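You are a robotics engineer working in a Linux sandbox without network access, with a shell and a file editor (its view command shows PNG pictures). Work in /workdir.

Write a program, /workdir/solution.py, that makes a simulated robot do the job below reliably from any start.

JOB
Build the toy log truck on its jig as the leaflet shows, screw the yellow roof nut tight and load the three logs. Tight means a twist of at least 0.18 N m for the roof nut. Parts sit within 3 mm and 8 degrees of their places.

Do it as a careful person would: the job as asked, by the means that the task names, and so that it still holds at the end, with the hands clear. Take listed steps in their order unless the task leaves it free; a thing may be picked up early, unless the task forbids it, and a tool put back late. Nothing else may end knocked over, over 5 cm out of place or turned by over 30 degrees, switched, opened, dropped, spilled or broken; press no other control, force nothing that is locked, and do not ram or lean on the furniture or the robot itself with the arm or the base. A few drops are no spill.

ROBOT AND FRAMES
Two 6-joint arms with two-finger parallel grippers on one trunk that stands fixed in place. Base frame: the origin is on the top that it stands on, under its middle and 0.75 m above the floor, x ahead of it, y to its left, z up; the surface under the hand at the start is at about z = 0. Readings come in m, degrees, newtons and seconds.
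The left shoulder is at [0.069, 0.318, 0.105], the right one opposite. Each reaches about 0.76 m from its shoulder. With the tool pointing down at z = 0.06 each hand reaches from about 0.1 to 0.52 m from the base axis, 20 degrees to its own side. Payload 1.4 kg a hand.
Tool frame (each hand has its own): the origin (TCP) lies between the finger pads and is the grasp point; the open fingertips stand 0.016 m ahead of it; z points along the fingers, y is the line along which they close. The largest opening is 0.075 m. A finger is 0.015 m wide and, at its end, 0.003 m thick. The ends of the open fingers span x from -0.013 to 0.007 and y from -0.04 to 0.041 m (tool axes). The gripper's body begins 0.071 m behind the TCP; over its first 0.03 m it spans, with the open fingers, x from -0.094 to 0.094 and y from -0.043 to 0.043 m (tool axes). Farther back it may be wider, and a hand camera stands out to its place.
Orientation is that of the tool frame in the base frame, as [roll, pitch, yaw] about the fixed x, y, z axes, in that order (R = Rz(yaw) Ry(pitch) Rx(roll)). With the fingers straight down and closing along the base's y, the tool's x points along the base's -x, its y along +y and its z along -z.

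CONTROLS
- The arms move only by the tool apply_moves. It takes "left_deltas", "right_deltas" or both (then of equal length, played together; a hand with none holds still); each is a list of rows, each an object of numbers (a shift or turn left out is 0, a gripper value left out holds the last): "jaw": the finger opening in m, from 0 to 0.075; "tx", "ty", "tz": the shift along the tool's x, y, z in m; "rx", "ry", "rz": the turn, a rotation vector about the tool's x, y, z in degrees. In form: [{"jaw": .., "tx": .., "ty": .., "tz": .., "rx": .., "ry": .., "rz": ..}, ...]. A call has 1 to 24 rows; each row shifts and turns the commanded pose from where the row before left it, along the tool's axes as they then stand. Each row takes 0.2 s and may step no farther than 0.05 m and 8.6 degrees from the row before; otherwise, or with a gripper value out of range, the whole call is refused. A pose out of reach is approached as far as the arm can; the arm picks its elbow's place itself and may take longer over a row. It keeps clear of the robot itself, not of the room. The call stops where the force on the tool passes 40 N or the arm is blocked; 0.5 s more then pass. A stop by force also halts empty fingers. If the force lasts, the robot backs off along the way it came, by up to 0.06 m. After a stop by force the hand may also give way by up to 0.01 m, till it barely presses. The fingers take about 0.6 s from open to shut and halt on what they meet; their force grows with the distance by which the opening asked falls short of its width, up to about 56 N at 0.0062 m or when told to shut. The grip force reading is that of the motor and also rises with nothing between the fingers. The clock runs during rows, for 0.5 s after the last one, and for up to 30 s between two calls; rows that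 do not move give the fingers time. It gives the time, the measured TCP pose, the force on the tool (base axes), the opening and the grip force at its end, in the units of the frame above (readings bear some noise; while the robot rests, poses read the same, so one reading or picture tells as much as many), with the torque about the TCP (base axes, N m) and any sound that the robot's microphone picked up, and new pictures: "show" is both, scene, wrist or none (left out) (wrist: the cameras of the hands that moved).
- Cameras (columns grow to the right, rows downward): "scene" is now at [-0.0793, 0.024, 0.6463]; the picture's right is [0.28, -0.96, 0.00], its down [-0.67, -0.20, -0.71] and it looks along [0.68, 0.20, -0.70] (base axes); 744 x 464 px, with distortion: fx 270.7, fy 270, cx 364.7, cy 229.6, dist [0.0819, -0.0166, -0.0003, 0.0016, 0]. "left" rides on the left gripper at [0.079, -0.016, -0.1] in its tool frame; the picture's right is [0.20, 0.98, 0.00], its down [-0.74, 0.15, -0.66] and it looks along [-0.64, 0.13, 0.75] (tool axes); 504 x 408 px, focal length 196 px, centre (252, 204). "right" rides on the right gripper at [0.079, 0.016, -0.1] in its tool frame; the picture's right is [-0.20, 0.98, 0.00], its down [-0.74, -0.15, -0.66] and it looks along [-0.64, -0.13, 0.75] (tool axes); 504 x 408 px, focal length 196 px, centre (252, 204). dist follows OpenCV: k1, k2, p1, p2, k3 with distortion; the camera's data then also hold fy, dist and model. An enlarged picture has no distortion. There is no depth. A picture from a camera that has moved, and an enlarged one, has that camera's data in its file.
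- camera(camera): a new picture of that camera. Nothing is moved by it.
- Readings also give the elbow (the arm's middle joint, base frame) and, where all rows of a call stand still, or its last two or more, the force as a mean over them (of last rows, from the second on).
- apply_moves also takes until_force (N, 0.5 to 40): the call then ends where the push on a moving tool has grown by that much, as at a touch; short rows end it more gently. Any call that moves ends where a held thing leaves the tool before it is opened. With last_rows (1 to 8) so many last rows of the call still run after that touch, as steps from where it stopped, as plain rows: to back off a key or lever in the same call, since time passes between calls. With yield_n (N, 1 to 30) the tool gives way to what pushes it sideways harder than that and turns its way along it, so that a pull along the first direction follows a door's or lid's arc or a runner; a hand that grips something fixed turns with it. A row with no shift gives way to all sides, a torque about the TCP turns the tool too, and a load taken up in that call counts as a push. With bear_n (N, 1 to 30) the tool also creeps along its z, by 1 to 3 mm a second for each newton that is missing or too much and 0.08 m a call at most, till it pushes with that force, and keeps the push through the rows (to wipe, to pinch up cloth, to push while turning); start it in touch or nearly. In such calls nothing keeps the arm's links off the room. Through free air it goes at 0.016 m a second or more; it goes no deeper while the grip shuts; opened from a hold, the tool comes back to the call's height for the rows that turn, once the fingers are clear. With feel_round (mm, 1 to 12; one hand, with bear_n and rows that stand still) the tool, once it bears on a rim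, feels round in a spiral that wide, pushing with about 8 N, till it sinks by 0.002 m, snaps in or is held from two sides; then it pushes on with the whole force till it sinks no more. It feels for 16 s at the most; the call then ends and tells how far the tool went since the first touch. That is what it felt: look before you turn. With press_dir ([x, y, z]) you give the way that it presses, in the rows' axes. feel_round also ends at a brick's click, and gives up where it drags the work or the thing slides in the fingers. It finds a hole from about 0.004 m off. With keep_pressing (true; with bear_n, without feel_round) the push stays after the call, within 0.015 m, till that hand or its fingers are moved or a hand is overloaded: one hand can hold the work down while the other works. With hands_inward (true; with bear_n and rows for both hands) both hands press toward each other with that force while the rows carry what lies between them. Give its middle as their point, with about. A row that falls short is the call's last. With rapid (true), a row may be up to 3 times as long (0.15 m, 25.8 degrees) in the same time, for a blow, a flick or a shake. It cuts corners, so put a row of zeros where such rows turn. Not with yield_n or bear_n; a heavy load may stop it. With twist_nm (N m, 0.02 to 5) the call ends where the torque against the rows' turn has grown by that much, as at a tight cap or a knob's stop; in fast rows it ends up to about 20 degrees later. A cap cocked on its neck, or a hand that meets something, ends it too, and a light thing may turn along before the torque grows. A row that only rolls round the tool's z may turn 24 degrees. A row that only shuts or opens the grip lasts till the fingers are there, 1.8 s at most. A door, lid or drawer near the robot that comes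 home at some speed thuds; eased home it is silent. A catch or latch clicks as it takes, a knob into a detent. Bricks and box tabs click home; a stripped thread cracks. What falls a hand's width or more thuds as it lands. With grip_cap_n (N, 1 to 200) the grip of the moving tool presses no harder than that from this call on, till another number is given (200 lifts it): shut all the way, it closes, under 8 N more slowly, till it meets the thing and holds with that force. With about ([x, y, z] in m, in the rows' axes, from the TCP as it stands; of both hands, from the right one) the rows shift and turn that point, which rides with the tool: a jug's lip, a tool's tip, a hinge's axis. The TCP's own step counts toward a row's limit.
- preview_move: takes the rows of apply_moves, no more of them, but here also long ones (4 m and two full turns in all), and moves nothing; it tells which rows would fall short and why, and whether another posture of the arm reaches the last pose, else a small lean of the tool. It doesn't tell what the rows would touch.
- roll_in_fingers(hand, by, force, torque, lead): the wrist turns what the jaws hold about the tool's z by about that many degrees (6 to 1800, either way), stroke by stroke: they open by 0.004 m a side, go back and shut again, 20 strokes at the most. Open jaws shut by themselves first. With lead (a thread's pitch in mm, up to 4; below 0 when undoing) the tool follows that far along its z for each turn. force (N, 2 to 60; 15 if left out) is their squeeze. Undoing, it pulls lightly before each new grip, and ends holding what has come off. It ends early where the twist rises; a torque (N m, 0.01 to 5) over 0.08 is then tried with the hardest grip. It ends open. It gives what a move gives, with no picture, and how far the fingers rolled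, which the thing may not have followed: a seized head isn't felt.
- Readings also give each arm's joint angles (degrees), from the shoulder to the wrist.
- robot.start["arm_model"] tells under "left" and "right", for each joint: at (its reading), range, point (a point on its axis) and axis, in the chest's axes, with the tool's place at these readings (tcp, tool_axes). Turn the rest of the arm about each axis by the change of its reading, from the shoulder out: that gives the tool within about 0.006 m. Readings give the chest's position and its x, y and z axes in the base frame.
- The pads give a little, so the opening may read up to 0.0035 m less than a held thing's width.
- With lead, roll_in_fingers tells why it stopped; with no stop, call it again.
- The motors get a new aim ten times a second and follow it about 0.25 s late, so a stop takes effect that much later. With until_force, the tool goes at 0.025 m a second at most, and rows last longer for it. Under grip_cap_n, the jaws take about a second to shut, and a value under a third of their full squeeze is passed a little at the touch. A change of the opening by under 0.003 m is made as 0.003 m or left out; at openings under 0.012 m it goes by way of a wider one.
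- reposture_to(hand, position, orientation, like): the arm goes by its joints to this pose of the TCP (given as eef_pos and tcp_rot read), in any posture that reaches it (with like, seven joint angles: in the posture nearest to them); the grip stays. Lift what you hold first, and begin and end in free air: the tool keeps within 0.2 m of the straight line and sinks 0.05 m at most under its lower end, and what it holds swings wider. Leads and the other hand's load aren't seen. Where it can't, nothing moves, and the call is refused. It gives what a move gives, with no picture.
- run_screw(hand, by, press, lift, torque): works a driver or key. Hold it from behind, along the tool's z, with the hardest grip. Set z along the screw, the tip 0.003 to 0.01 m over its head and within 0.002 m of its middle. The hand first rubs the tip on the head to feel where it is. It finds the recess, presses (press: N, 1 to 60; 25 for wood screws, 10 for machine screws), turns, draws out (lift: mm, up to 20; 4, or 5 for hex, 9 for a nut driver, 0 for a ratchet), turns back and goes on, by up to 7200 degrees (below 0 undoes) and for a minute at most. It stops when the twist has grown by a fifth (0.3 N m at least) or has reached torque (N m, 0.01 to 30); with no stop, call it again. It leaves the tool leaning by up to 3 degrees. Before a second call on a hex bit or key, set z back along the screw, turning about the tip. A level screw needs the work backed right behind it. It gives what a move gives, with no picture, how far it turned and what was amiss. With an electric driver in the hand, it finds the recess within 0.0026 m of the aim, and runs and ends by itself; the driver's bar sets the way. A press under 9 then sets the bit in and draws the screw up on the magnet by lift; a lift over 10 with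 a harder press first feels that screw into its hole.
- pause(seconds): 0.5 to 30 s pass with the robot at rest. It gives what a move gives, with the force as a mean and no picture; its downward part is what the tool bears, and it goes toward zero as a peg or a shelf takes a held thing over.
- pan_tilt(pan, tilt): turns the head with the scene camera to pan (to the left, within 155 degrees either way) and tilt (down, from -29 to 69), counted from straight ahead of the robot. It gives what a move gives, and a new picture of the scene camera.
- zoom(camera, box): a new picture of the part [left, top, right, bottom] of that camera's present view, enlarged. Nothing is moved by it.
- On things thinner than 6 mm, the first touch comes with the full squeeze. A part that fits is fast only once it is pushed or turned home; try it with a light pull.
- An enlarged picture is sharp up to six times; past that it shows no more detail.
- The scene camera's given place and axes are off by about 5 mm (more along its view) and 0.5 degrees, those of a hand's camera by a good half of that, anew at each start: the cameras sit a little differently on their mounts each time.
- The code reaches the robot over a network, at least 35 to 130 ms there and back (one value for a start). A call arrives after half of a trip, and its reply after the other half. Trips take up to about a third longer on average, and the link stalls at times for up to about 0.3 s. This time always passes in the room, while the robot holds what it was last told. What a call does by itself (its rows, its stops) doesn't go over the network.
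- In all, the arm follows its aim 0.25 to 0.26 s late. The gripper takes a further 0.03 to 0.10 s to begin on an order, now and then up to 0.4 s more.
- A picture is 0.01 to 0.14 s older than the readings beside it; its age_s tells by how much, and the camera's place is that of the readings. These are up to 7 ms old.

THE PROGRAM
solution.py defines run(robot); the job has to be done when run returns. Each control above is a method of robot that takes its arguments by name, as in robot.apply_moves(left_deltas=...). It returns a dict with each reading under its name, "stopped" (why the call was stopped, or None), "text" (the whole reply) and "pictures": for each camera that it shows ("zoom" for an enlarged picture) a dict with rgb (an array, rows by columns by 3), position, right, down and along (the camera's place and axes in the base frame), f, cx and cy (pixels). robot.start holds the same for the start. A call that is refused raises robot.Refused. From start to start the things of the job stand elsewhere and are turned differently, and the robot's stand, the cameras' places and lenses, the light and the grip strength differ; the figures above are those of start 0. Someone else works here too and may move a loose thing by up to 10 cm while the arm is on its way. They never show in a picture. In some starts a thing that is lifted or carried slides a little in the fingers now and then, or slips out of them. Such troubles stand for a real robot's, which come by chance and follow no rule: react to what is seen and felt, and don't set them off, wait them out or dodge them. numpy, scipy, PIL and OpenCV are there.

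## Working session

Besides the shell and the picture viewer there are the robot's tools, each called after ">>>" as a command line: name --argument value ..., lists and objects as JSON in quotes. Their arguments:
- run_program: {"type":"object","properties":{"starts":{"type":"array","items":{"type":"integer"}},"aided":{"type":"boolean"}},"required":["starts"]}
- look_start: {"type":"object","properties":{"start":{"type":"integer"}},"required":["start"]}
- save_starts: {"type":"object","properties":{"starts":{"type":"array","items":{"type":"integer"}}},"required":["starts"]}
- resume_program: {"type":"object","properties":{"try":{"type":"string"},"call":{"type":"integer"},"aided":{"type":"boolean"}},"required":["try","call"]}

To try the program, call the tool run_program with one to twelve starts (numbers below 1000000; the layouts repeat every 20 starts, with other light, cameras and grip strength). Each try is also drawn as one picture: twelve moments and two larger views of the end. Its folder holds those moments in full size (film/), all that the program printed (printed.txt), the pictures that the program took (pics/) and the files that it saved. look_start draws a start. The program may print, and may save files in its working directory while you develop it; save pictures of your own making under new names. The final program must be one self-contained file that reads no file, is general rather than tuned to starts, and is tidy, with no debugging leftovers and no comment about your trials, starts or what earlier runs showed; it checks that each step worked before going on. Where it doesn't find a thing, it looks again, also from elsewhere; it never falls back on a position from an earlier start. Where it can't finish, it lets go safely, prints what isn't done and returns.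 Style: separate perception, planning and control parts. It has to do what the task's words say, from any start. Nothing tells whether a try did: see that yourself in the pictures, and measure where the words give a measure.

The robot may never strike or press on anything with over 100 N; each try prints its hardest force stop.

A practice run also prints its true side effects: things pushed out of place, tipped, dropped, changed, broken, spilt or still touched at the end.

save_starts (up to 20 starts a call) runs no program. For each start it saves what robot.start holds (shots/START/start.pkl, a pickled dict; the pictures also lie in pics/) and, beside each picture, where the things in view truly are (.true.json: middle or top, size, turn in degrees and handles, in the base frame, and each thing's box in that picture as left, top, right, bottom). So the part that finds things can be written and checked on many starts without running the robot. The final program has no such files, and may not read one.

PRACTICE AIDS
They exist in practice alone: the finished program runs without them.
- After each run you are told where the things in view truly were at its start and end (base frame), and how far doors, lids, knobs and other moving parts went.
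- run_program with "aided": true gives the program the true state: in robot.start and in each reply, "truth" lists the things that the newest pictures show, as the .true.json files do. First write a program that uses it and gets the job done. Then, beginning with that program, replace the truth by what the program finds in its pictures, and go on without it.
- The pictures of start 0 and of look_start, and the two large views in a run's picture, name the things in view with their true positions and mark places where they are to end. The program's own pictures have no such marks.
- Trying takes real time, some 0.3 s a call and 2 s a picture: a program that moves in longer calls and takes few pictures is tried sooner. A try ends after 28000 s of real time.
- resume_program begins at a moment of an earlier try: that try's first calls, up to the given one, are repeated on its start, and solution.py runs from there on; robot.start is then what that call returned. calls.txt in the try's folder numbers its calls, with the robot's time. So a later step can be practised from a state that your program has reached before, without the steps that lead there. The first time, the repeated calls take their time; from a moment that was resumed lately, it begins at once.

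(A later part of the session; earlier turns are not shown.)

```bash
cd /workdir && ls && wc -l src/*.py && diff -r backup/src_038 src | head -300
```

```text
backup
build.sh
pics
runs
shots
solution.py
src
start0
tmp
   115 src/a_geometry.py
   184 src/b_shapes.py
   300 src/c_edges.py
   288 src/d_parts.py
   107 src/e_detect.py
    92 src/f_kinematics.py
   227 src/g_belief.py
   236 src/h_eyes.py
   330 src/i_planner.py
   106 src/j_arm.py
   519 src/k_job.py
  2504 total
diff -r backup/src_038/a_geometry.py src/a_geometry.py
52,55d51
< def angle_between(a, b):
<     return np.arctan2(np.linalg.norm(np.cross(a, b)), a @ b)
< 
< 
120,123d115
< 
< 
< def heading(pose):
<     return np.arctan2(pose[1, 0], pose[0, 0])
diff -r backup/src_038/h_eyes.py src/h_eyes.py
208a209,210
>         if fit.count < 30:
>             return True
210,211c212,214
<         if refine(view, thing.shape, turned_round, turned_round.pose, self.screens(camera, thing)).support > fit.support + 0.05:
<             self.belief.reset(thing, turned_round.pose, None, PUSHED)
---
>         rival = align(view, thing.shape, turned_round, self.screens(camera, thing))
>         if rival.count > 30 and rival.support > fit.support + 0.05:
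>             self.belief.reset(thing, rival.pose, None, PUSHED)
213c216
<         if fit.count < 30 or fit.support > CONVINCING:
---
>         if fit.support > CONVINCING:
diff -r backup/src_038/i_planner.py src/i_planner.py
8c8
< TAKING_ROOM, LEAVING_ROOM = 7.5 * MM, 3.0 * MM
---
> TAKING_ROOM, TURNING_ROOM, LEAVING_ROOM = 7.5 * MM, 4.5 * MM, 3.0 * MM
diff -r backup/src_038/k_job.py src/k_job.py
13c13
< MOST_ATTEMPTS = 12
---
> MOST_ATTEMPTS, MOST_STRAIGHTENINGS = 12, 3
21c21,22
<         self.seated, self.askew, self.grasp, self.striving = {}, [], None, None
---
>         self.seated, self.askew, self.straightenings = {}, [], 0
>         self.grasp = self.striving = None
316,330c317,333
<     def return_to_nut(self, nut, seat):
<         """Takes hold of a nut that is already on the thread, and screws it on from there."""
<         grip = self.planner.grip_in_place(nut, seat)
<         self.arm.jaw(grip.grasp.opening(4.5 * MM))
<         self.travel(self.within_reach(raised(self.hand_at_nut(nut, grip), 25 * MM)))
<         self.watch_nut(nut)
<         self.arm.lower(self.hand_at_nut(nut, grip), 15 * MM, 5 * MM)
<         self.arm.settle(self.hand_at_nut(nut, grip))
<         self.grip(nut, grip.grasp)
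<         self.screw_down(nut, seat, grip)
< 
<     def hand_at_nut(self, nut, grip, angle=0.0):
<         return turned_about(shifted(grip.hand, nut.world()[:3, 3] - grip.destination[:3, 3]), nut.middle(), Z * angle)
< 
<     def watch_nut(self, nut):
---
>     def take_hold_at_post(self, thing, seat):
>         """Grips the nut or the roof where it sits on the post: the grip."""
>         grip = self.planner.grip_in_place(thing, seat)
>         self.arm.jaw(grip.grasp.opening(TURNING_ROOM))
>         self.travel(self.within_reach(raised(self.hand_at_post(thing, grip), 25 * MM)))
>         self.watch_post()
>         self.arm.lower(self.hand_at_post(thing, grip), 15 * MM, 5 * MM)
>         self.arm.settle(self.hand_at_post(thing, grip))
>         self.grip(thing, grip.grasp)
>         return grip
> 
>     def hand_at_post(self, thing, grip, angle=0.0):
>         return turned_about(shifted(grip.hand, thing.world()[:3, 3] - grip.destination[:3, 3]), thing.middle(), Z * angle)
> 
>     def watch_post(self):
>         """Measures how far down the nut is, and how the cab and the roof under it are turned."""
>         nut, cab, roof = (self.bench.one(kind) for kind in (NUT, CAB, ROOF))
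332a336,337
>         for thing in (cab, roof):
>             self.belief.loosen(thing, spread(0, (0, 0, 2)))
334,335c339,340
<         for camera in ("left", "scene"):
<             self.eyes.look(camera, corners(nut.middle(), 0.045), [nut], 3)
---
>         for camera in ("scene", "left"):
>             self.eyes.look(camera, corners(nut.middle(), 0.045), [nut, cab, roof], 2)
337c342
<     def turn_round_nut(self, nut, grip, goal, stride, sink=0.0, **options):
---
>     def turn_round_post(self, thing, grip, goal, stride, sink=0.0, **options):
340c345
<             return difference(self.hand.pose, self.hand_at_nut(nut, grip))[5]
---
>             return difference(self.hand.pose, self.hand_at_post(thing, grip))[5]
343c348
<         self.arm.follow([raised(self.hand_at_nut(nut, grip, angle), -sink) for angle in angles], smooth=False, **options)
---
>         self.arm.follow([raised(self.hand_at_post(thing, grip, angle), -sink) for angle in angles], smooth=False, **options)
345a351,366
>     def cab_turn(self):
>         """The angle by which the cab and its roof are out of line with the chassis."""
>         poses = [kind.twin(self.bench.one(kind).pose, np.eye(4)) for kind in (CAB, ROOF)]
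>         return np.mean([rotation_vector(pose)[2] for pose in poses])
> 
>     def straighten_cab(self):
>         """Turns the roof, and the cab with it, back into line before the nut clamps them."""
>         self.straightenings += 1
>         seat, roof = next((seat, thing) for seat, thing in self.seated.items() if seat.kind is ROOF)
>         self.back_off(LIFT)
>         grip = self.take_hold_at_post(roof, seat)
>         angle = self.turn_round_post(roof, grip, -self.cab_turn(), 4 * DEG, free=False)
>         for thing in (roof, self.bench.one(CAB)):
>             thing.correct(np.r_[np.zeros(5), angle])
>         self.let_go()
> 
350c371
<             last, first = self.planner.stroke(self.hand_at_nut(nut, grip), nut.middle())
---
>             last, first = self.planner.stroke(self.hand_at_post(nut, grip), nut.middle())
353c374
<                     self.turn_round_nut(nut, grip, angle := angle - 4 * DEG, np.inf, free=False)
---
>                     self.turn_round_post(nut, grip, angle := angle - 4 * DEG, np.inf, free=False)
358c379
<                 angle = self.turn_round_nut(nut, grip, last, stride, MM, free=False, twist_nm=SNUG)
---
>                 angle = self.turn_round_post(nut, grip, last, stride, MM, free=False, twist_nm=SNUG)
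360c381
<                 self.watch_nut(nut)
---
>                 self.watch_post()
362c383
<             arm.jaw(grip.grasp.opening(4.5 * MM))
---
>             arm.jaw(grip.grasp.opening(TURNING_ROOM))
364,366c385,390
<             self.turn_round_nut(nut, grip, angle, 8 * DEG)
<             self.watch_nut(nut)
<             arm.settle(self.hand_at_nut(nut, grip, angle), MM, 2)
---
>             self.turn_round_post(nut, grip, angle, 8 * DEG)
>             self.watch_post()
>             if abs(self.cab_turn()) > 3 * DEG and self.straightenings < MOST_STRAIGHTENINGS:
>                 self.straighten_cab()
>                 return self.screw_down(nut, seat, self.take_hold_at_post(nut, seat))
>             arm.settle(self.hand_at_post(nut, grip, angle), MM, 2)
388c412
<             self.return_to_nut(thing, seat)
---
>             self.screw_down(thing, seat, self.take_hold_at_post(thing, seat))
```

```bash
cd /workdir && cat src/k_job.py
```

```text
# ======================================================================================================
# Control: the job
# ======================================================================================================

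KINDS = (CHASSIS, RACK, CAB, DECK, WHEELS, HOOD, ROOF, NUT, STACK, STAKE, LOG)
LOOKOUTS = ((75, 0.33), (-45, 0.38), (5, 0.34))
HOVER, ENTRY, PRESS = 3 * MM, 7 * MM, 4 * MM
SWAYS = np.array([1.5, 2.0, 2.5, 3.0]) * MM
NUDGED = spread((0.4, 0.4, 0.02), (0.02, 0.02, 0.2))
SNUG, TIGHT = 0.12, 0.4
MOST_ATTEMPTS, MOST_STRAIGHTENINGS = 12, 3


class Builder:
    def __init__(self, robot):
        self.bench = Bench(robot.start)
        self.belief, self.hand = self.bench.belief, self.bench.hand
        self.eyes, self.planner, self.arm = Eyes(robot, self.bench), Planner(self.bench), Arm(robot, self.bench)
        self.seated, self.askew, self.straightenings = {}, [], 0
        self.grasp = self.striving = None

    # ---- Getting about and finding things ----

    def travel(self, pose):
        self.arm.follow(self.planner.route(pose))

    def back_off(self, height):
        self.arm.follow(self.planner.way_up(np.clip(0.22 - self.hand.pose[2, 3], 0, height)))

    def go_to_lookout(self, azimuth, reach, height=0.21, lean=20):
        place = self.bench.kinematics.base * (1, 1, 0) + rotation(Z * azimuth * DEG) @ (reach, 0, height)
        self.travel(frame(place, tool_axes(azimuth * DEG, lean * DEG)))

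    def get_to_know_the_bench(self):
        eyes = self.eyes
        for lookout in LOOKOUTS:
            self.go_to_lookout(*lookout)
            if self.bench.one(MAT) is None:
                if not eyes.find_mat():
                    continue
                eyes.find_leaflet()
            eyes.survey(KINDS)
            eyes.take_bearings()
        if self.bench.one(CHASSIS) is None:
            raise Mishap("the chassis is not to be seen")
        self.go_to_lookout(0, 0.25, 0.185, 10)
        eyes.take_bearings()
        for opening in (0.025, 0.075):
            self.arm.jaw(opening)
            eyes.calibrate_mount()

    def keep_track(self):
        """Looks for all that is missing or has ceased to show in its place; what is nowhere else may just be hidden."""
        bench = self.bench
        doubtful = [thing for kind in KINDS[1:] for thing in bench.loose(kind) if thing.missed]
        for thing in doubtful:
            bench.forget(thing)
        if any(bench.lacks(kind) for kind in KINDS):
            self.eyes.survey(KINDS)
        for thing in doubtful:
            if bench.lacks(thing.kind) and self.eyes.is_free(thing.kind, thing.world()):
                bench.things.append(thing)

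    def pick_out(self, seat):
        """The loose part at a seat, else the nearest of those that failed least, unless a close look belies it."""
        def rank(thing):
            failures = sum(np.linalg.norm(pose[:3, 3] - thing.middle()) < 45 * MM for pose in self.bench.shunned)
            return not self.is_near(thing, seat, 30 * MM), failures, np.linalg.norm(thing.middle() - self.bench.kinematics.base)

        for _ in range(seat.kind.count + 2):
            thing = min(self.bench.loose(seat.kind), default=None, key=rank)
            if thing is None or self.eyes.examine("scene", thing):
                break
        return thing if thing in self.bench.things else None

    def find(self, seat):
        """A loose part for a seat; it is searched for if none is known."""
        self.keep_track()
        for lookout in LOOKOUTS:
            if thing := self.pick_out(seat):
                return thing
            self.go_to_lookout(*lookout)
            self.eyes.survey([seat.kind])
            if not self.bench.loose(seat.kind) and (view := self.eyes.take_bearings()):
                self.eyes.adopt([view], seat.kind, 0.5, any_way=True)
        if thing := self.pick_out(seat):
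            return thing
        raise Mishap(f"no loose {seat.kind.name} is to be seen")

    def look_down_on(self, point):
        x, y, _ = point - self.bench.kinematics.base
        self.go_to_lookout(np.arctan2(y, x) / DEG, np.clip(np.hypot(x, y) - 0.03, 0.22, 0.42))
        self.eyes.take_bearings()

    # ---- Taking ----

    def watch_loose(self, thing, points=None):
        """Measures a loose thing from close by, and forgets it if it is gone."""
        self.eyes.watch(thing, [self.eyes.picture("left", points)])
        if thing.missed:
            self.bench.forget(thing)
            raise Mishap(f"the {thing.kind.name} is no longer where it was")

    def take(self, thing, transfer):
        arm, hand, grasp = self.arm, self.hand, transfer.grasp
        planned, tool = thing.world(), thing.world() @ grasp.tool

        def above(height):
            return self.within_reach(raised(thing.kind.twin(thing.world(), planned) @ grasp.tool, height))

        self.striving = tool
        arm.jaw(grasp.opening(transfer.room))
        self.travel(above(LIFT))
        self.eyes.watch(thing, [self.eyes.picture("left")])
        found = self.eyes.examine("left", thing)
        length, angle = distance(above(0), tool)
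        if not found or length > 10 * MM or angle > 10 * DEG:
            raise Mishap(f"the {thing.kind.name} lies otherwise than it seemed")
        arm.settle(above(LIFT), 2 * MM)
        for height, points in ((11 * MM, None), (0, thing.surroundings())):
            if arm.lower(above(height), 15 * MM, 5 * MM) > 5 * MM:
                raise Mishap(f"the fingers met something on their way to the {thing.kind.name}")
            self.watch_loose(thing, points)
        arm.settle(above(0), MM, 2)
        held = inverse(hand.pose) @ thing.kind.twin(thing.world(), planned)
        self.grip(thing, grasp)
        point = transform(held, grasp.point)
        square_up = rotation_between(held[:3, :3] @ grasp.tool[:3, 1], Y)
        held = frame(point * (1, 0, 1), square_up) @ frame(-point) @ held
        if thing.kind in (WHEELS, LOG):
            self.bench.chocks.append((thing.shape, thing.world()))
        self.bench.put_in_hand(thing, held, spread((0.6, 0.3, 0.6), (0.6, 1.2, 0.6)))
        self.grasp = grasp
        arm.follow([self.within_reach(raised(hand.pose, height)) for height in (LIFT / 2, LIFT)])
        self.watch_held(thing)
        self.check_hold(thing)

    def within_reach(self, pose, pivot=None):
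        return self.planner.leaned(pose, pose[:3, 3] if pivot is None else pivot, 2 * DEG)

    def grips(self, grasp):
        return -4.5 * MM < self.bench.opening - grasp.width < 2.5 * MM

    def grip(self, thing, grasp):
        self.arm.jaw(0)
        if not self.grips(grasp):
            raise Mishap(f"the fingers did not close on the {thing.kind.name}")

    def watch_held(self, thing, seat=None, height=0.0):
        """Measures the held thing, and if it is at some height above a seat, also the part that it goes onto."""
        if not self.grips(self.grasp):
            raise Mishap(f"the {thing.kind.name} slipped")
        views, others = [self.eyes.picture("left")], ()
        if seat is not None:
            spot, others = self.bench.seat_pose(seat)[:3, 3] + Z * (height + 8 * MM), [self.bench.one(seat.base)]
            views += [self.eyes.picture("left", corners(spot, 0.022)), self.eyes.picture("scene", corners(spot, 0.05))]
        fits = [fit for fit in self.eyes.watch(thing, views, *others) if fit.count > 30]
        thing.missed = bool(fits) and max(fit.support for fit in fits) < 0.3
        if thing.missed:
            raise Mishap(f"the {thing.kind.name} is no longer between the fingers as it was")

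    def check_hold(self, thing):
        """Has the way planned anew if the thing no longer lies between the pads as was planned."""
        length, angle = distance(self.grasp.slid(thing).tool, self.grasp.tool)
        if length > 5 * MM or angle > 7 * DEG:
            self.grasp = self.grasp.slid(thing)
            raise Mishap(f"the {thing.kind.name} slid in the fingers")

    # ---- Leaving ----

    def hand_over(self, thing, seat, transfer, height):
        """The hand pose that has the held thing at a height above its seat."""
        goal = raised(thing.kind.twin(self.bench.seat_pose(seat), transfer.hand @ thing.pose), height)
        return self.within_reach(goal @ inverse(thing.pose), goal[:3, 3])

    def off_seat(self, thing, seat, point=None):
        """The step from a seat to where a thing is, in the axes of the seat's base, about its middle or another point."""
        local = frame(thing.shape.middle if point is None else point)
        step = difference(thing.world() @ local, thing.kind.twin(self.bench.seat_pose(seat), thing.world()) @ local)
        return (step.reshape(2, 3) @ self.bench.one(seat.base).world()[:3, :3]).ravel()

    def is_near(self, thing, seat, radius):
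        return np.linalg.norm(self.off_seat(thing, seat)[:3]) < radius

    def height_over(self, thing, seat):
        return self.off_seat(thing, seat, np.multiply(seat.lead, MM))[2]

    def watch_seat(self, thing, seat, height):
        self.belief.loosen(self.bench.one(CHASSIS), NUDGED)
        self.belief.shake(self.hand, 0.12 * DEG)
        self.watch_held(thing, seat, height)

    def line_up(self, thing, seat, transfer, height):
        for _ in range(4):
            self.check_hold(thing)
            self.arm.settle(self.hand_over(thing, seat, transfer, height), tries=2)
            self.watch_seat(thing, seat, height)
            miss = difference(self.hand_over(thing, seat, transfer, height), self.hand.pose)
            if np.linalg.norm(miss[:2]) < MM and np.linalg.norm(miss[3:]) < DEG:
                break

    def pass_gate(self, thing, seat, transfer, gate):
        """Lines the thing up just above a height where it must enter, and eases it in; a miss is allowed for next time."""
        allowance = np.zeros(3)
        for attempt, sway in enumerate(SWAYS):
            self.line_up(thing, seat, transfer, gate + HOVER)
            goal = self.hand_over(thing, seat, transfer, gate - ENTRY - attempt * 1.5 * MM)
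            self.arm.wiggle(shifted(goal, allowance), sway)
            self.watch_seat(thing, seat, gate - ENTRY)
            if self.height_over(thing, seat) < gate - 4.2 * MM:
                return
            miss = difference(self.hand.pose, self.hand_over(thing, seat, transfer, gate))[:3] * (1, 1, 0)
            allowance = np.clip(allowance - miss / 2, -2 * MM, 2 * MM)
            self.arm.follow([raised(self.hand.pose, gate + HOVER - self.off_seat(thing, seat)[2])])
        raise Mishap(f"the {seat.name} does not go in")

    def slide_down(self, thing, seat, transfer, height, tolerance):
        """Lowers a thing that has entered, looking now and then; where it is held up it is wiggled.

        The last few millimetres are left to its weight if they do not come with one wiggle.
        """
        sways, sway = iter(SWAYS), 0
        while (remaining := self.height_over(thing, seat) - height) > tolerance:
            stage = height + max(remaining - 25 * MM, 0)
            goal = self.hand_over(thing, seat, transfer, stage or -PRESS)
            if sway:
                self.check_hold(thing)
                self.arm.wiggle(goal, sway)
                tolerance = max(tolerance, 3.5 * MM)
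            else:
                self.arm.lower(goal, 13 * MM, 2 * PRESS)
            self.watch_seat(thing, seat, stage)
            held_up = self.height_over(thing, seat) - stage > tolerance
            sway = next(sways, None) if held_up else 0
            if sway is None:
                raise Mishap(f"the {seat.name} sticks on its way down")

    def part_with(self, thing, parent):
        """From now on the held thing is taken to rest on another, or on the bench if that is None."""
        pose = thing.world() if parent is None else inverse(parent.world()) @ thing.world()
        self.belief.reset(thing, pose, parent, spread(1, 1))
        self.grasp = None

    def open_fingers(self, room=LEAVING_ROOM):
        self.arm.jaw(round(min(self.bench.opening + MM + 2 * room, 0.075), 3))

    def let_go(self):
        self.arm.ease(self.hand.pose)
        self.open_fingers()
        self.back_off(35 * MM)

    def put_on_seat(self, thing, seat, transfer):
        gates = [gate * MM for gate in seat.gates]
        self.travel(self.hand_over(thing, seat, transfer, gates[0] + 10 * MM))
        self.watch_seat(thing, seat, gates[0] + 10 * MM)
        if seat.screwed:
            return self.start_thread(thing, seat, transfer, gates[0])
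        for gate in gates:
            if gate < gates[0]:
                self.slide_down(thing, seat, transfer, gate + HOVER + 2 * MM, 4 * MM)
            self.pass_gate(thing, seat, transfer, gate)
        if seat.drop:
            self.slide_down(thing, seat, transfer, seat.drop * MM + HOVER, 2.5 * MM)
            self.line_up(thing, seat, transfer, seat.drop * MM)
        else:
            self.slide_down(thing, seat, transfer, 0.0, 1.3 * MM)
        self.part_with(thing, self.bench.one(CHASSIS))
        self.let_go()

    def put_on_mat(self, thing, transfer):
        def above(height):
            goal = raised(thing.kind.twin(transfer.destination, transfer.hand @ thing.pose), height)
            return self.within_reach(goal @ inverse(thing.pose))

        self.travel(above(LIFT))
        for height, stride, give in ((10 * MM, 10 * MM, 4 * MM), (-1.5 * MM, 3 * MM, 2 * MM)):
            self.eyes.watch(thing, [self.eyes.picture("left")])
            self.arm.lower(above(height), stride, give)
        self.part_with(thing, None)
        self.let_go()
        self.bench.forget(thing)

    def sits(self, thing, seat, rise=0.0):
        """Whether a thing that was let go is on its seat, or up to `rise` above it; if not it counts as loose."""
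        chassis = self.bench.one(CHASSIS)
        nominal = inverse(chassis.world()) @ thing.kind.twin(self.bench.seat_pose(seat), thing.world())
        self.belief.loosen(chassis, NUDGED)
        self.belief.reset(thing, raised(nominal, rise / 2), chassis, spread((1.2, 1.2, 1.2 + rise / 3 / MM), 1.2))
        views = (("left", None), ("left", thing.surroundings()), ("scene", thing.surroundings()))
        support = max(self.eyes.look(camera, points, [thing])[thing].support for camera, points in views)
        miss = self.off_seat(thing, seat)
        height = np.clip(miss[2], 0, rise)
        if support < CONFIRMED or np.linalg.norm(miss[:3] - Z * height) > 2.8 * MM or np.linalg.norm(miss[3:]) > 6 * DEG:
            self.belief.reset(thing, thing.world(), None, spread(2, 2))
            thing.missed = support < CONFIRMED
            return False
        level = raised(nudged(nominal, difference(thing.pose, nominal) * (1, 1, 0, 0, 0, 1)), height)
        self.belief.reset(thing, level, chassis, spread((0.4, 0.4, 0.2), (0.2, 0.2, 0.4)))
        return True

    # ---- The nut ----

    def start_thread(self, nut, seat, transfer, gate):
        """Sets the nut on the post's tip and screws it on from there."""
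        self.line_up(nut, seat, transfer, gate + HOVER)
        self.arm.lower(self.hand_over(nut, seat, transfer, gate - PRESS), 3 * MM, PRESS)
        self.watch_seat(nut, seat, gate)
        height = self.height_over(nut, seat)
        if height > gate + 1.5 * MM or np.linalg.norm(self.off_seat(nut, seat)[:2]) > 4 * MM:
            raise Mishap(f"the {seat.name} is not on the post")
        self.part_with(nut, self.bench.one(CHASSIS))
        self.belief.reset(nut, raised(seat.pose, height), nut.parent, spread((0.2, 0.2, 0.6), 0.2))
        self.screw_down(nut, seat, transfer)

    def take_hold_at_post(self, thing, seat):
        """Grips the nut or the roof where it sits on the post: the grip."""
        grip = self.planner.grip_in_place(thing, seat)
        self.arm.jaw(grip.grasp.opening(TURNING_ROOM))
        self.travel(self.within_reach(raised(self.hand_at_post(thing, grip), 25 * MM)))
        self.watch_post()
        self.arm.lower(self.hand_at_post(thing, grip), 15 * MM, 5 * MM)
        self.arm.settle(self.hand_at_post(thing, grip))
        self.grip(thing, grip.grasp)
        return grip

    def hand_at_post(self, thing, grip, angle=0.0):
        return turned_about(shifted(grip.hand, thing.world()[:3, 3] - grip.destination[:3, 3]), thing.middle(), Z * angle)

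    def watch_post(self):
        """Measures how far down the nut is, and how the cab and the roof under it are turned."""
        nut, cab, roof = (self.bench.one(kind) for kind in (NUT, CAB, ROOF))
        self.belief.loosen(self.bench.one(CHASSIS), NUDGED)
        self.belief.loosen(nut, spread((0, 0, 0.5), 0))
        for thing in (cab, roof):
            self.belief.loosen(thing, spread(0, (0, 0, 2)))
        self.belief.shake(self.hand, 0.12 * DEG)
        for camera in ("scene", "left"):
            self.eyes.look(camera, corners(nut.middle(), 0.045), [nut, cab, roof], 2)

    def turn_round_post(self, thing, grip, goal, stride, sink=0.0, **options):
        """Turns the hand about the post to an angle: the angle that it gets to."""
        def angle():
            return difference(self.hand.pose, self.hand_at_post(thing, grip))[5]

        angles = np.linspace(angle(), goal, int(abs(goal - angle()) / stride) + 2)[1:]
        self.arm.follow([raised(self.hand_at_post(thing, grip, angle), -sink) for angle in angles], smooth=False, **options)
        return angle()

    def cab_turn(self):
        """The angle by which the cab and its roof are out of line with the chassis."""
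        poses = [kind.twin(self.bench.one(kind).pose, np.eye(4)) for kind in (CAB, ROOF)]
        return np.mean([rotation_vector(pose)[2] for pose in poses])

    def straighten_cab(self):
        """Turns the roof, and the cab with it, back into line before the nut clamps them."""
        self.straightenings += 1
        seat, roof = next((seat, thing) for seat, thing in self.seated.items() if seat.kind is ROOF)
        self.back_off(LIFT)
        grip = self.take_hold_at_post(roof, seat)
        angle = self.turn_round_post(roof, grip, -self.cab_turn(), 4 * DEG, free=False)
        for thing in (roof, self.bench.one(CAB)):
            thing.correct(np.r_[np.zeros(5), angle])
        self.let_go()

    def screw_down(self, nut, seat, grip):
        """Turns the gripped nut stroke by stroke till it is snug on the roof, and then tightens it."""
        arm, snug, lobe = self.arm, False, 2 * np.pi / NUT_LOBES
        for _ in range(24):
            last, first = self.planner.stroke(self.hand_at_post(nut, grip), nut.middle())
            if snug:
                while arm.twist() < TIGHT and angle > last + 4 * DEG:
                    self.turn_round_post(nut, grip, angle := angle - 4 * DEG, np.inf, free=False)
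                if arm.twist() >= TIGHT:
                    return self.let_go()
            else:
                stride = (8 if self.height_over(nut, seat) > 2.5 * MM else 4) * DEG
                angle = self.turn_round_post(nut, grip, last, stride, MM, free=False, twist_nm=SNUG)
                stopped = arm.reply["stopped"]
                self.watch_post()
                snug = stopped and self.height_over(nut, seat) < 1.5 * MM
            arm.jaw(grip.grasp.opening(TURNING_ROOM))
            angle += (first - angle) // lobe * lobe
            self.turn_round_post(nut, grip, angle, 8 * DEG)
            self.watch_post()
            if abs(self.cab_turn()) > 3 * DEG and self.straightenings < MOST_STRAIGHTENINGS:
                self.straighten_cab()
                return self.screw_down(nut, seat, self.take_hold_at_post(nut, seat))
            arm.settle(self.hand_at_post(nut, grip, angle), MM, 2)
            self.grip(nut, grip.grasp)
        raise Mishap(f"the {seat.name} does not get tight")

    # ---- The steps ----

    def plan(self, thing, seat):
        """The next hop of a part. If there is none the part may have been seen wrongly, and is looked at from above."""
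        try:
            return self.planner.transfer(thing, seat, self.grasp)
        except Mishap:
            if self.grasp is None:
                self.striving, thing.missed = thing.world(), True
                self.look_down_on(thing.middle())
                if self.eyes.examine("left", thing) and thing.missed:
                    self.bench.forget(thing)
            raise

    def install(self, seat):
        """Brings a part to its seat, or one hop nearer."""
        thing = self.bench.one(seat.kind)
        if seat.screwed and thing and thing.parent is self.bench.one(CHASSIS):
            self.screw_down(thing, seat, self.take_hold_at_post(thing, seat))
        else:
            thing = self.bench.held() or self.find(seat)
            if thing.parent is None and self.is_near(thing, seat, 12 * MM) and self.claim(thing, seat):
                return
            transfer = self.plan(thing, seat)
            if self.grasp is None:
                self.take(thing, transfer)
            self.striving = transfer.hand
            if not transfer.direct:
                return self.put_on_mat(thing, transfer)
            self.put_on_seat(thing, seat, transfer)
        if not self.sits(thing, seat):
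            raise Mishap(f"the {seat.name} does not sit in its place")
        self.seated[seat] = thing

    def claim(self, thing, seat):
        """Whether a part that was not put down as planned is on its seat anyway; a nut may be anywhere on its thread."""
        sits = self.sits(thing, seat, seat.screwed * (seat.gates[0] + 1) * MM)
        if sits and not seat.screwed:
            self.seated[seat] = thing
        return sits

    def recover(self, seat, keep_hold):
        """Gets the hand out into free air after a mishap; a part that it still holds is kept or set down on the mat."""
        thing, clear = self.bench.held(), (seat.gates[0] + 10) * MM
        if thing is None:
            self.open_fingers()
            return self.back_off(LIFT)
        at_seat = np.linalg.norm(self.off_seat(thing, seat)[:2]) < 15 * MM and self.height_over(thing, seat) < clear + 5 * MM
        self.arm.jaw(0)
        if self.bench.opening < 3 * MM:
            self.part_with(thing, None)
            self.back_off(LIFT)
            return self.claim(thing, seat) if at_seat else self.bench.forget(thing)
        if at_seat:
            self.travel(self.hand_over(thing, seat, Transfer(self.grasp, self.hand.pose, None, True), clear))
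        if thing.missed or not (keep_hold and self.grips(self.grasp)):
            self.put_on_mat(thing, self.planner.setting_down(thing, self.grasp))

    def complete(self, seat):
        """Tries a step till it has worked or has been tried too often, shunning the hand poses at which it failed."""
        self.bench.shunned.clear()
        for attempt in range(1, MOST_ATTEMPTS + 1):
            try:
                self.striving = self.hand.pose
                self.install(seat)
            except Mishap as mishap:
                print(f"{seat.name}: {mishap}")
                self.bench.shunned.append(self.striving)
                try:
                    self.recover(seat, keep_hold=attempt % 3 and attempt < MOST_ATTEMPTS)
                except Mishap as second:
                    print(f"{seat.name}: {second}")
            if seat in self.seated:
                return
        self.make_do(seat)

    def make_do(self, seat):
        """A log that lies a little askew and cannot be taken up again does not hold up the rest."""
        near = [thing for thing in self.bench.loose(seat.kind) if self.is_near(thing, seat, 12 * MM)]
        if not (seat.drop and near):
            raise Mishap(f"the {seat.name} could not be put in its place")
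        self.part_with(near[0], self.bench.one(CHASSIS))
        self.seated[seat] = near[0]
        self.askew.append(seat)

    def inspect(self):
        """Looks the truck over from above and from the side; a part that shows in neither no longer counts as seated."""
        chassis, parts = self.bench.one(CHASSIS), self.seated.values()
        self.look_down_on(chassis.middle())
        for thing in parts:
            self.belief.loosen(thing, spread(1.5, 1.5))
        views = [self.eyes.look("left", chassis.surroundings(), parts)]
        self.go_to_lookout(*LOOKOUTS[0])
        views.append(self.eyes.look("scene", chassis.surroundings(), parts))
        for seat, thing in list(self.seated.items()):
            supports = [fits[thing].support for fits in views if fits[thing].count > 25]
            if supports and max(supports) < 0.2:
                self.bench.forget(self.seated.pop(seat))

    def build(self, steps):
        self.get_to_know_the_bench()
        for _ in range(2):
            for seat in steps:
                if seat not in self.seated:
                    self.complete(seat)
            self.inspect()
            if len(self.seated) == len(steps):
                return

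    def withdraw(self):
        """Sets down whatever is still held, and lifts the hand clear."""
        thing = self.bench.held()
        if thing is not None:
            self.put_on_mat(thing, self.planner.setting_down(thing, self.grasp))
        self.back_off(LIFT)


def run(robot):
    builder, steps = Builder(robot), leaflet_steps()
    for action in (lambda: builder.build(steps), builder.withdraw):
        try:
            action()
        except Exception as trouble:
            print(f"Stopped: {trouble}")
    undone = [seat.name for seat in steps if seat not in builder.seated or seat in builder.askew]
    print(f"Not done: {', '.join(undone)}." if undone else "The truck is built, its roof nut is tight and the logs are loaded.")
```

```bash
cd /workdir && cat tmp/hook.py && cat build.sh && cat tmp/resume.py && cat tmp/lg.sh && ls runs | tail -30
```

```text
# ---- dev hook -------------------------------------------------------------------------------------
import pickle, time, traceback
np.set_printoptions(precision=2, suppress=True, linewidth=220)
VIEWS = []; MOVES = []; T0 = time.time(); STATE = {}
OUT = open('log.txt', 'w')
def heading(pose): return np.arctan2(pose[1, 0], pose[0, 0])
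def say(*a): print(f"[{STATE.get('t', 0):6.1f} c{STATE.get('n', 0)}]", *a, file=OUT, flush=True)
def mm(step): return np.r_[step[:3] / MM, step[3:] / DEG].round(1).tolist()
def snap(bench): return dict(things=[(t.kind.name, t.world().copy(), t.parent is bench.hand) for t in bench.things], hand=bench.hand.pose.copy(), opening=bench.opening, joints=bench.hand.joints.copy(), errors=bench.hand.errors.copy(), stand=bench.hand.stand.pose.copy(), mount=bench.cameras['left'].pose.copy(), scene=bench.cameras['scene'].pose.copy())
_picture = Eyes.picture
def picture(self, camera, points=None):
    v = _picture(self, camera, points); STATE['bench'] = self.bench
    v.log = dict(i=len(VIEWS), camera=camera, jpg=cv2.imencode('.jpg', v.rgb.clip(0, 255).astype('u1')[:, :, ::-1], [1, 96, cv2.IMWRITE_JPEG_SAMPLING_FACTOR, cv2.IMWRITE_JPEG_SAMPLING_FACTOR_444])[1], focal=v.focal, centre=v.centre, before=snap(self.bench), pose0=v.pose, pose=v.pose, after=snap(self.bench), fits=[], tag=STATE.get('tag', ''), call=STATE.get('n', 0))
    VIEWS.append(v.log); return v
Eyes.picture = picture
_sight = Eyes.sight
def sight(self, view, thing):
    prior = self.belief.expect(thing, self.bench.cameras[view.camera])
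    f = _sight(self, view, thing)
    view.log['fits'].append((thing.kind.name, f.support, f.count, difference(f.pose, prior.pose), np.sqrt(np.diag(prior.spread)), np.sqrt(np.diag(f.spread))))
    view.log.update(pose=view.pose, after=snap(self.bench)); return f
Eyes.sight = sight
_study = Eyes.study
_better = better_pose
def better_pose(shape, prior, sights):
    p = _better(shape, prior, sights)
    if p is not None: say('JUMP', mm(difference(p @ frame(shape.middle), prior.pose @ frame(shape.middle))))
    return p
def study(self, view, *a, **k):
    fits = _study(self, view, *a, **k)
    say(f"  v{view.log['i']} {view.camera} f{view.focal:.0f}", '; '.join(f"{n[:5]} {s:.2f}/{c} d{np.linalg.norm(d[:3]) / MM:.1f},{np.linalg.norm(d[3:]) / DEG:.1f}" for n, s, c, d, _, _ in view.log['fits'] if c))
    return fits
Eyes.study = study
_note = Arm._note
def note(self, reply):
    _note(self, reply); STATE['t'] = reply.get('time', 0)
Arm._note = note
_play = Arm._play
def play(self, joint_aims, smooth, **k):
    q0 = self.hand.joints.copy(); a0 = self.kinematics.inverse(self.aim)
    try: _play(self, joint_aims, smooth, **k)
    except Mishap: say('BLOCKED', self.reply['stopped'], self.reply['text'][-300:]); raise
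    MOVES.append(dict(q0=q0, a0=a0, aims=np.array(joint_aims), q=self.hand.joints.copy(), force=self.reply['left_force'], moment=self.reply['left_moment'], tag=STATE.get('tag', ''), t=STATE['t']))
Arm._play = play
class Counting:
    def __init__(s, r): s._r = r; s.start = r.start; s.Refused = r.Refused
    def __getattr__(s, n):
        f = getattr(s._r, n)
        def call(**k):
            STATE['n'] = STATE.get('n', 0) + 1
            r = f(**k)
            if 'truth' in r and r['truth']: STATE['truth'] = r['truth']
            if 'sound' in r.get('text', '').lower() or 'hear' in r.get('text', '').lower(): say('SOUND', [l for l in r['text'].split('\n') if 'sound' in l.lower() or 'hear' in l.lower()])
            return r
        return call
def guarded(main):
    def run(robot):
        try: main(Counting(robot))
        except BaseException: print(traceback.format_exc().replace('^', '').replace('~', '')[-120:]); say(traceback.format_exc())
        finally:
            pickle.dump(dict(log=VIEWS, moves=MOVES), open('log.pkl', 'wb')); print(f'cpu {time.process_time():.0f}s wall {time.time() - T0:.0f}s calls', STATE.get('n'), 'pics', len(VIEWS))
    return run
def report(bench):
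    say('stand', mm(difference(bench.hand.stand.pose, np.eye(4))), 'errors', (bench.hand.errors[:12] / DEG).round(1).tolist())
    for t in bench.things:
        p = t.world(); say('   ', t.kind.name, (transform(p, t.shape.middle) / MM).round(1), f'yaw {heading(p) / DEG:.1f} z-axis', p[:3, 2])
def wrap(cls, name, before=None, after=None):
    f = getattr(cls, name)
    def g(self, *a, **k):
        if before: before(self, *a, **k)
        try: r = f(self, *a, **k)
        except Mishap as m:
            if not hasattr(m, 'said'): m.said = 1; say('MISHAP in', name, m); print(f"c{STATE.get('n')}", end=' ')
            raise
        if after: after(self, r, *a, **k)
        return r
    setattr(cls, name, g)
def descr(p): return f"({p[0,3]/MM:.0f},{p[1,3]/MM:.0f},{p[2,3]/MM:.0f}) face {np.arctan2(-p[1,0],-p[0,0])/DEG:.0f} lean {np.arccos(-p[2,2])/DEG:.0f}"
import io, base64, zlib
SHARED = {n: v for n, v in list(globals().items()) if isinstance(v, Kind)}; SHARED.update({n + '.shape': v.shape for n, v in list(SHARED.items())})
def freeze(b):
    ids = {id(v): n for n, v in SHARED.items()}; ids[id(b.arm.robot)] = 'robot'; f = io.BytesIO(); p = pickle.Pickler(f); p.persistent_id = lambda o: ids.get(id(o))
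    lenses = {c: dict(l, rgb=np.zeros(l['rgb'].shape, 'u1')) for c, l in b.eyes.lenses.items()}
    p.dump(dict(bench=vars(b.bench) | dict(idle_hand=b.bench.idle_hand[1], kinematics=None, hand=None, belief=None, semblance=None, cameras=None, things=None), kin={k: v for k, v in vars(b.bench.kinematics).items() if k != 'limbs'}, cov=b.belief.covariance,
                nodes=[(type(n).__name__, {k: (b.belief.nodes.index(v) if k == 'parent' and v is not None else v.pose if k == 'stand' else v) for k, v in vars(n).items() if k != 'kinematics'}, n in b.bench.things) for n in b.belief.nodes],
                lenses=lenses, colours=b.eyes.mat_colours, arm={k: v for k, v in vars(b.arm).items() if k in ('aim', 'droop')}, grasp=b.grasp and vars(b.grasp), seated={s.name: b.belief.nodes.index(t) for s, t in b.seated.items()}))
    return zlib.compress(f.getvalue())
def thaw(blob, robot, steps):
    u = pickle.Unpickler(io.BytesIO(zlib.decompress(blob))); u.persistent_load = lambda n: robot if n == 'robot' else SHARED[n]; d = u.load()
    start = pickle.loads(zlib.decompress(base64.b64decode(START0))); real = robot.start; robot.start = start; b = Builder(robot); robot.start = real
    bench = b.bench; vars(bench.kinematics).update(d['kin']); vars(bench.kinematics).pop('limbs', 0); bench.mount = d['bench']['mount']; bench.chocks = d['bench'].get('chocks', []); bench.opening = d['bench']['opening']; bench.idle_hand = (bench.idle_hand[0], d['bench']['idle_hand'])
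    nodes = b.belief.nodes; old = d['nodes'][3][0] == 'Thing'
    if old: nodes.pop()
    for i, (cls, v, live) in enumerate(d['nodes']):
        if i >= len(nodes): nodes.append(Thing(v['kind'], v['pose']))
        vars(nodes[i]).update(v)
        if live: bench.things.append(nodes[i])
    bench.hand.stand = Node(bench.hand.stand)
    for n in nodes: n.parent = None if n.parent is None else nodes[n.parent]
    b.belief.covariance = d['cov']; old and b.belief.add(bench.semblance, spread(0, 0)); b.eyes.lenses = d['lenses']; b.eyes.mat_colours = d['colours']; vars(b.arm).update(d['arm']); b.arm.reply = real; b.grasp = d.get('grasp') and Grasp(**d['grasp'])
    b.seated = {s: nodes[d['seated'][s.name]] for s in steps if s.name in d['seated']}
    return b
def _tag(self, seat): STATE['tag'] = seat.name; open(f"state_{STATE.get('n', 0)}.bin", 'wb').write(freeze(self)); say('=====', seat.name, f'cpu {time.process_time():.0f} wall {time.time() - T0:.0f}')
wrap(Builder, 'install', _tag)
wrap(Builder, 'get_to_know_the_bench', None, lambda s, r: report(s.bench))
wrap(Planner, 'transfer', None, lambda s, r, t, seat, g=None: say('plan', 'HELD' if g else '', descr(t.world() @ r.grasp.tool), '->', descr(r.hand), 'direct' if r.direct else 'STOP', f'w {r.grasp.width / MM:.0f} cost {r.grasp.cost:.1f}'))
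wrap(Arm, 'follow', None, lambda s, r, poses, free=True, smooth=True, **k: say('    move' if smooth else '    wiggle', len(poses), descr(s.hand.pose), 'miss', mm(r), 'F', s.reply['left_force'], 'Mz', s.reply['left_moment'][2], '' if free else 'guarded', s.reply['stopped'] or ''))
wrap(Arm, 'jaw', None, lambda s, r, w: say('    jaw', w, s.bench.opening))
def inhand(s, t): return mm(difference(t.kind.twin(t.pose, inverse(s.grasp.tool)), inverse(s.grasp.tool)))
wrap(Builder, 'take', None, lambda s, r, t, g: say('taken', inhand(s, t)))
wrap(Builder, 'watch_seat', None, lambda s, r, t, seat, h: say('  seat', f'h {h / MM:.1f} lead {s.height_over(t, seat) / MM:.1f}', mm(s.off_seat(t, seat)), 'in hand', inhand(s, t)))
wrap(Builder, 'watch_post', None, lambda s, r: say('  nut', (s.bench.one(NUT).pose[:3, 3] / MM).round(2), 'turn', [round(rotation_vector(k.twin(s.bench.one(k).pose, np.eye(4)))[2] / DEG, 1).item() for k in (CAB, ROOF)]))
wrap(Builder, 'straighten_cab', lambda s: print(f"c{STATE.get('n')} STRAIGHTEN {s.cab_turn() / DEG:.1f}"))
wrap(Builder, 'pass_gate', lambda s, t, seat, tr, g: say('gate', g))
wrap(Builder, 'sits', None, lambda s, r, t, seat, h=0: say('CHECK', r, seat.name, mm(s.off_seat(t, seat))))
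wrap(Builder, 'inspect', lambda s: STATE.update(tag='inspect'), lambda s, r: report(s.bench))
wrap(Builder, 'recover', lambda s, seat, keep_hold: say('RECOVER', keep_hold))
wrap(Eyes, 'examine', None, lambda s, r, c, t: say('examine', c, r, f'yaw {heading(t.world()) / DEG:.0f}'))
wrap(Bench, 'forget', lambda s, t: say('forget', t.kind.name, (t.middle() / MM).round(0), t.missed))
wrap(Bench, 'add', None, lambda s, t, *a, **k: say('found', t.kind.name, (t.middle() / MM).round(0), t.world()[:3, 2]))
for _n in ('travel', 'find', 'watch_loose', 'watch_held', 'check_hold', 'slide_down', 'put_on_mat', 'screw_down', 'install'): wrap(Builder, _n)
run = guarded(run)
#!/bin/sh
# ./build.sh            -> final solution.py ;  ./build.sh tmp/x.py ... -> with dev hooks appended
cd /workdir && cat src/*.py "$@" > tmp/candidate.py && (cd tmp && python -c "import runpy; runpy.run_path('candidate.py')['run']") && cp tmp/candidate.py solution.py && wc -l solution.py
# resume.py RUN CALL [extra.py...] -> builds solution.py that goes on from that state
import sys,glob,base64,pickle,zlib,subprocess,numpy as np
f=glob.glob(f'/workdir/runs/{sys.argv[1]}*/state_{sys.argv[2]}.bin')[0]
st=pickle.load(open('/workdir/shots/0/start.pkl','rb'))
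for p in st['pictures'].values(): p['rgb']=np.zeros(p['rgb'].shape,'u1')
open('/workdir/tmp/resumed.py','w').write(f"""
START0 = {base64.b64encode(zlib.compress(pickle.dumps(st)))!r}
BLOB = {base64.b64encode(open(f,'rb').read())!r}
def main(robot):
    STATE['n'] = {sys.argv[2]}; steps = leaflet_steps(); b = thaw(base64.b64decode(BLOB), robot, steps); b.get_to_know_the_bench = lambda: None; b.build(steps)
run = guarded(main)
""")
subprocess.run(['/workdir/build.sh','tmp/hook.py','tmp/resumed.py',*sys.argv[3:]])
#!/bin/sh
# lg.sh RUN from to [all] -> compact log between calls
f=$(ls /workdir/runs/$1*/log.txt | head -1)
awk -v a=$2 -v b=$3 'match($0,/c[0-9]+\]/){n=substr($0,RSTART+1,RLENGTH-2)+0} n>=a&&n<=b' $f | { if [ "$4" = all ]; then cat; elif [ "$4" = brief ]; then grep -v -e '  v[0-9]' -e '  move' -e '  wiggle' -e '  jaw'; else grep -v '  v[0-9]'; fi; } | sed -E 's/^\[ *[0-9.]+ //; s/ +/ /g; s/, /,/g; s/-0\.0([],])/0\1/g; s/([^0-9])0\.0([],])/\10\2/g; s/guarded/g/; s/ Mz -?0\.0[0-9]*//' | cut -c1-${W:-150}
034_start20
035_start41
036_start46
036_start48
036_start52
036_start53
036_start54
036_start57
038_start52
038_start62
038_start63
038_start67
038_start68
038_start72
038_start73
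038_start75
038_start77
038_start78
039_start80
039_start81
039_start84
039_start85
039_start86
039_start88
039_start89
039_start90
039_start91
039_start94
039_start96
039_start99
```

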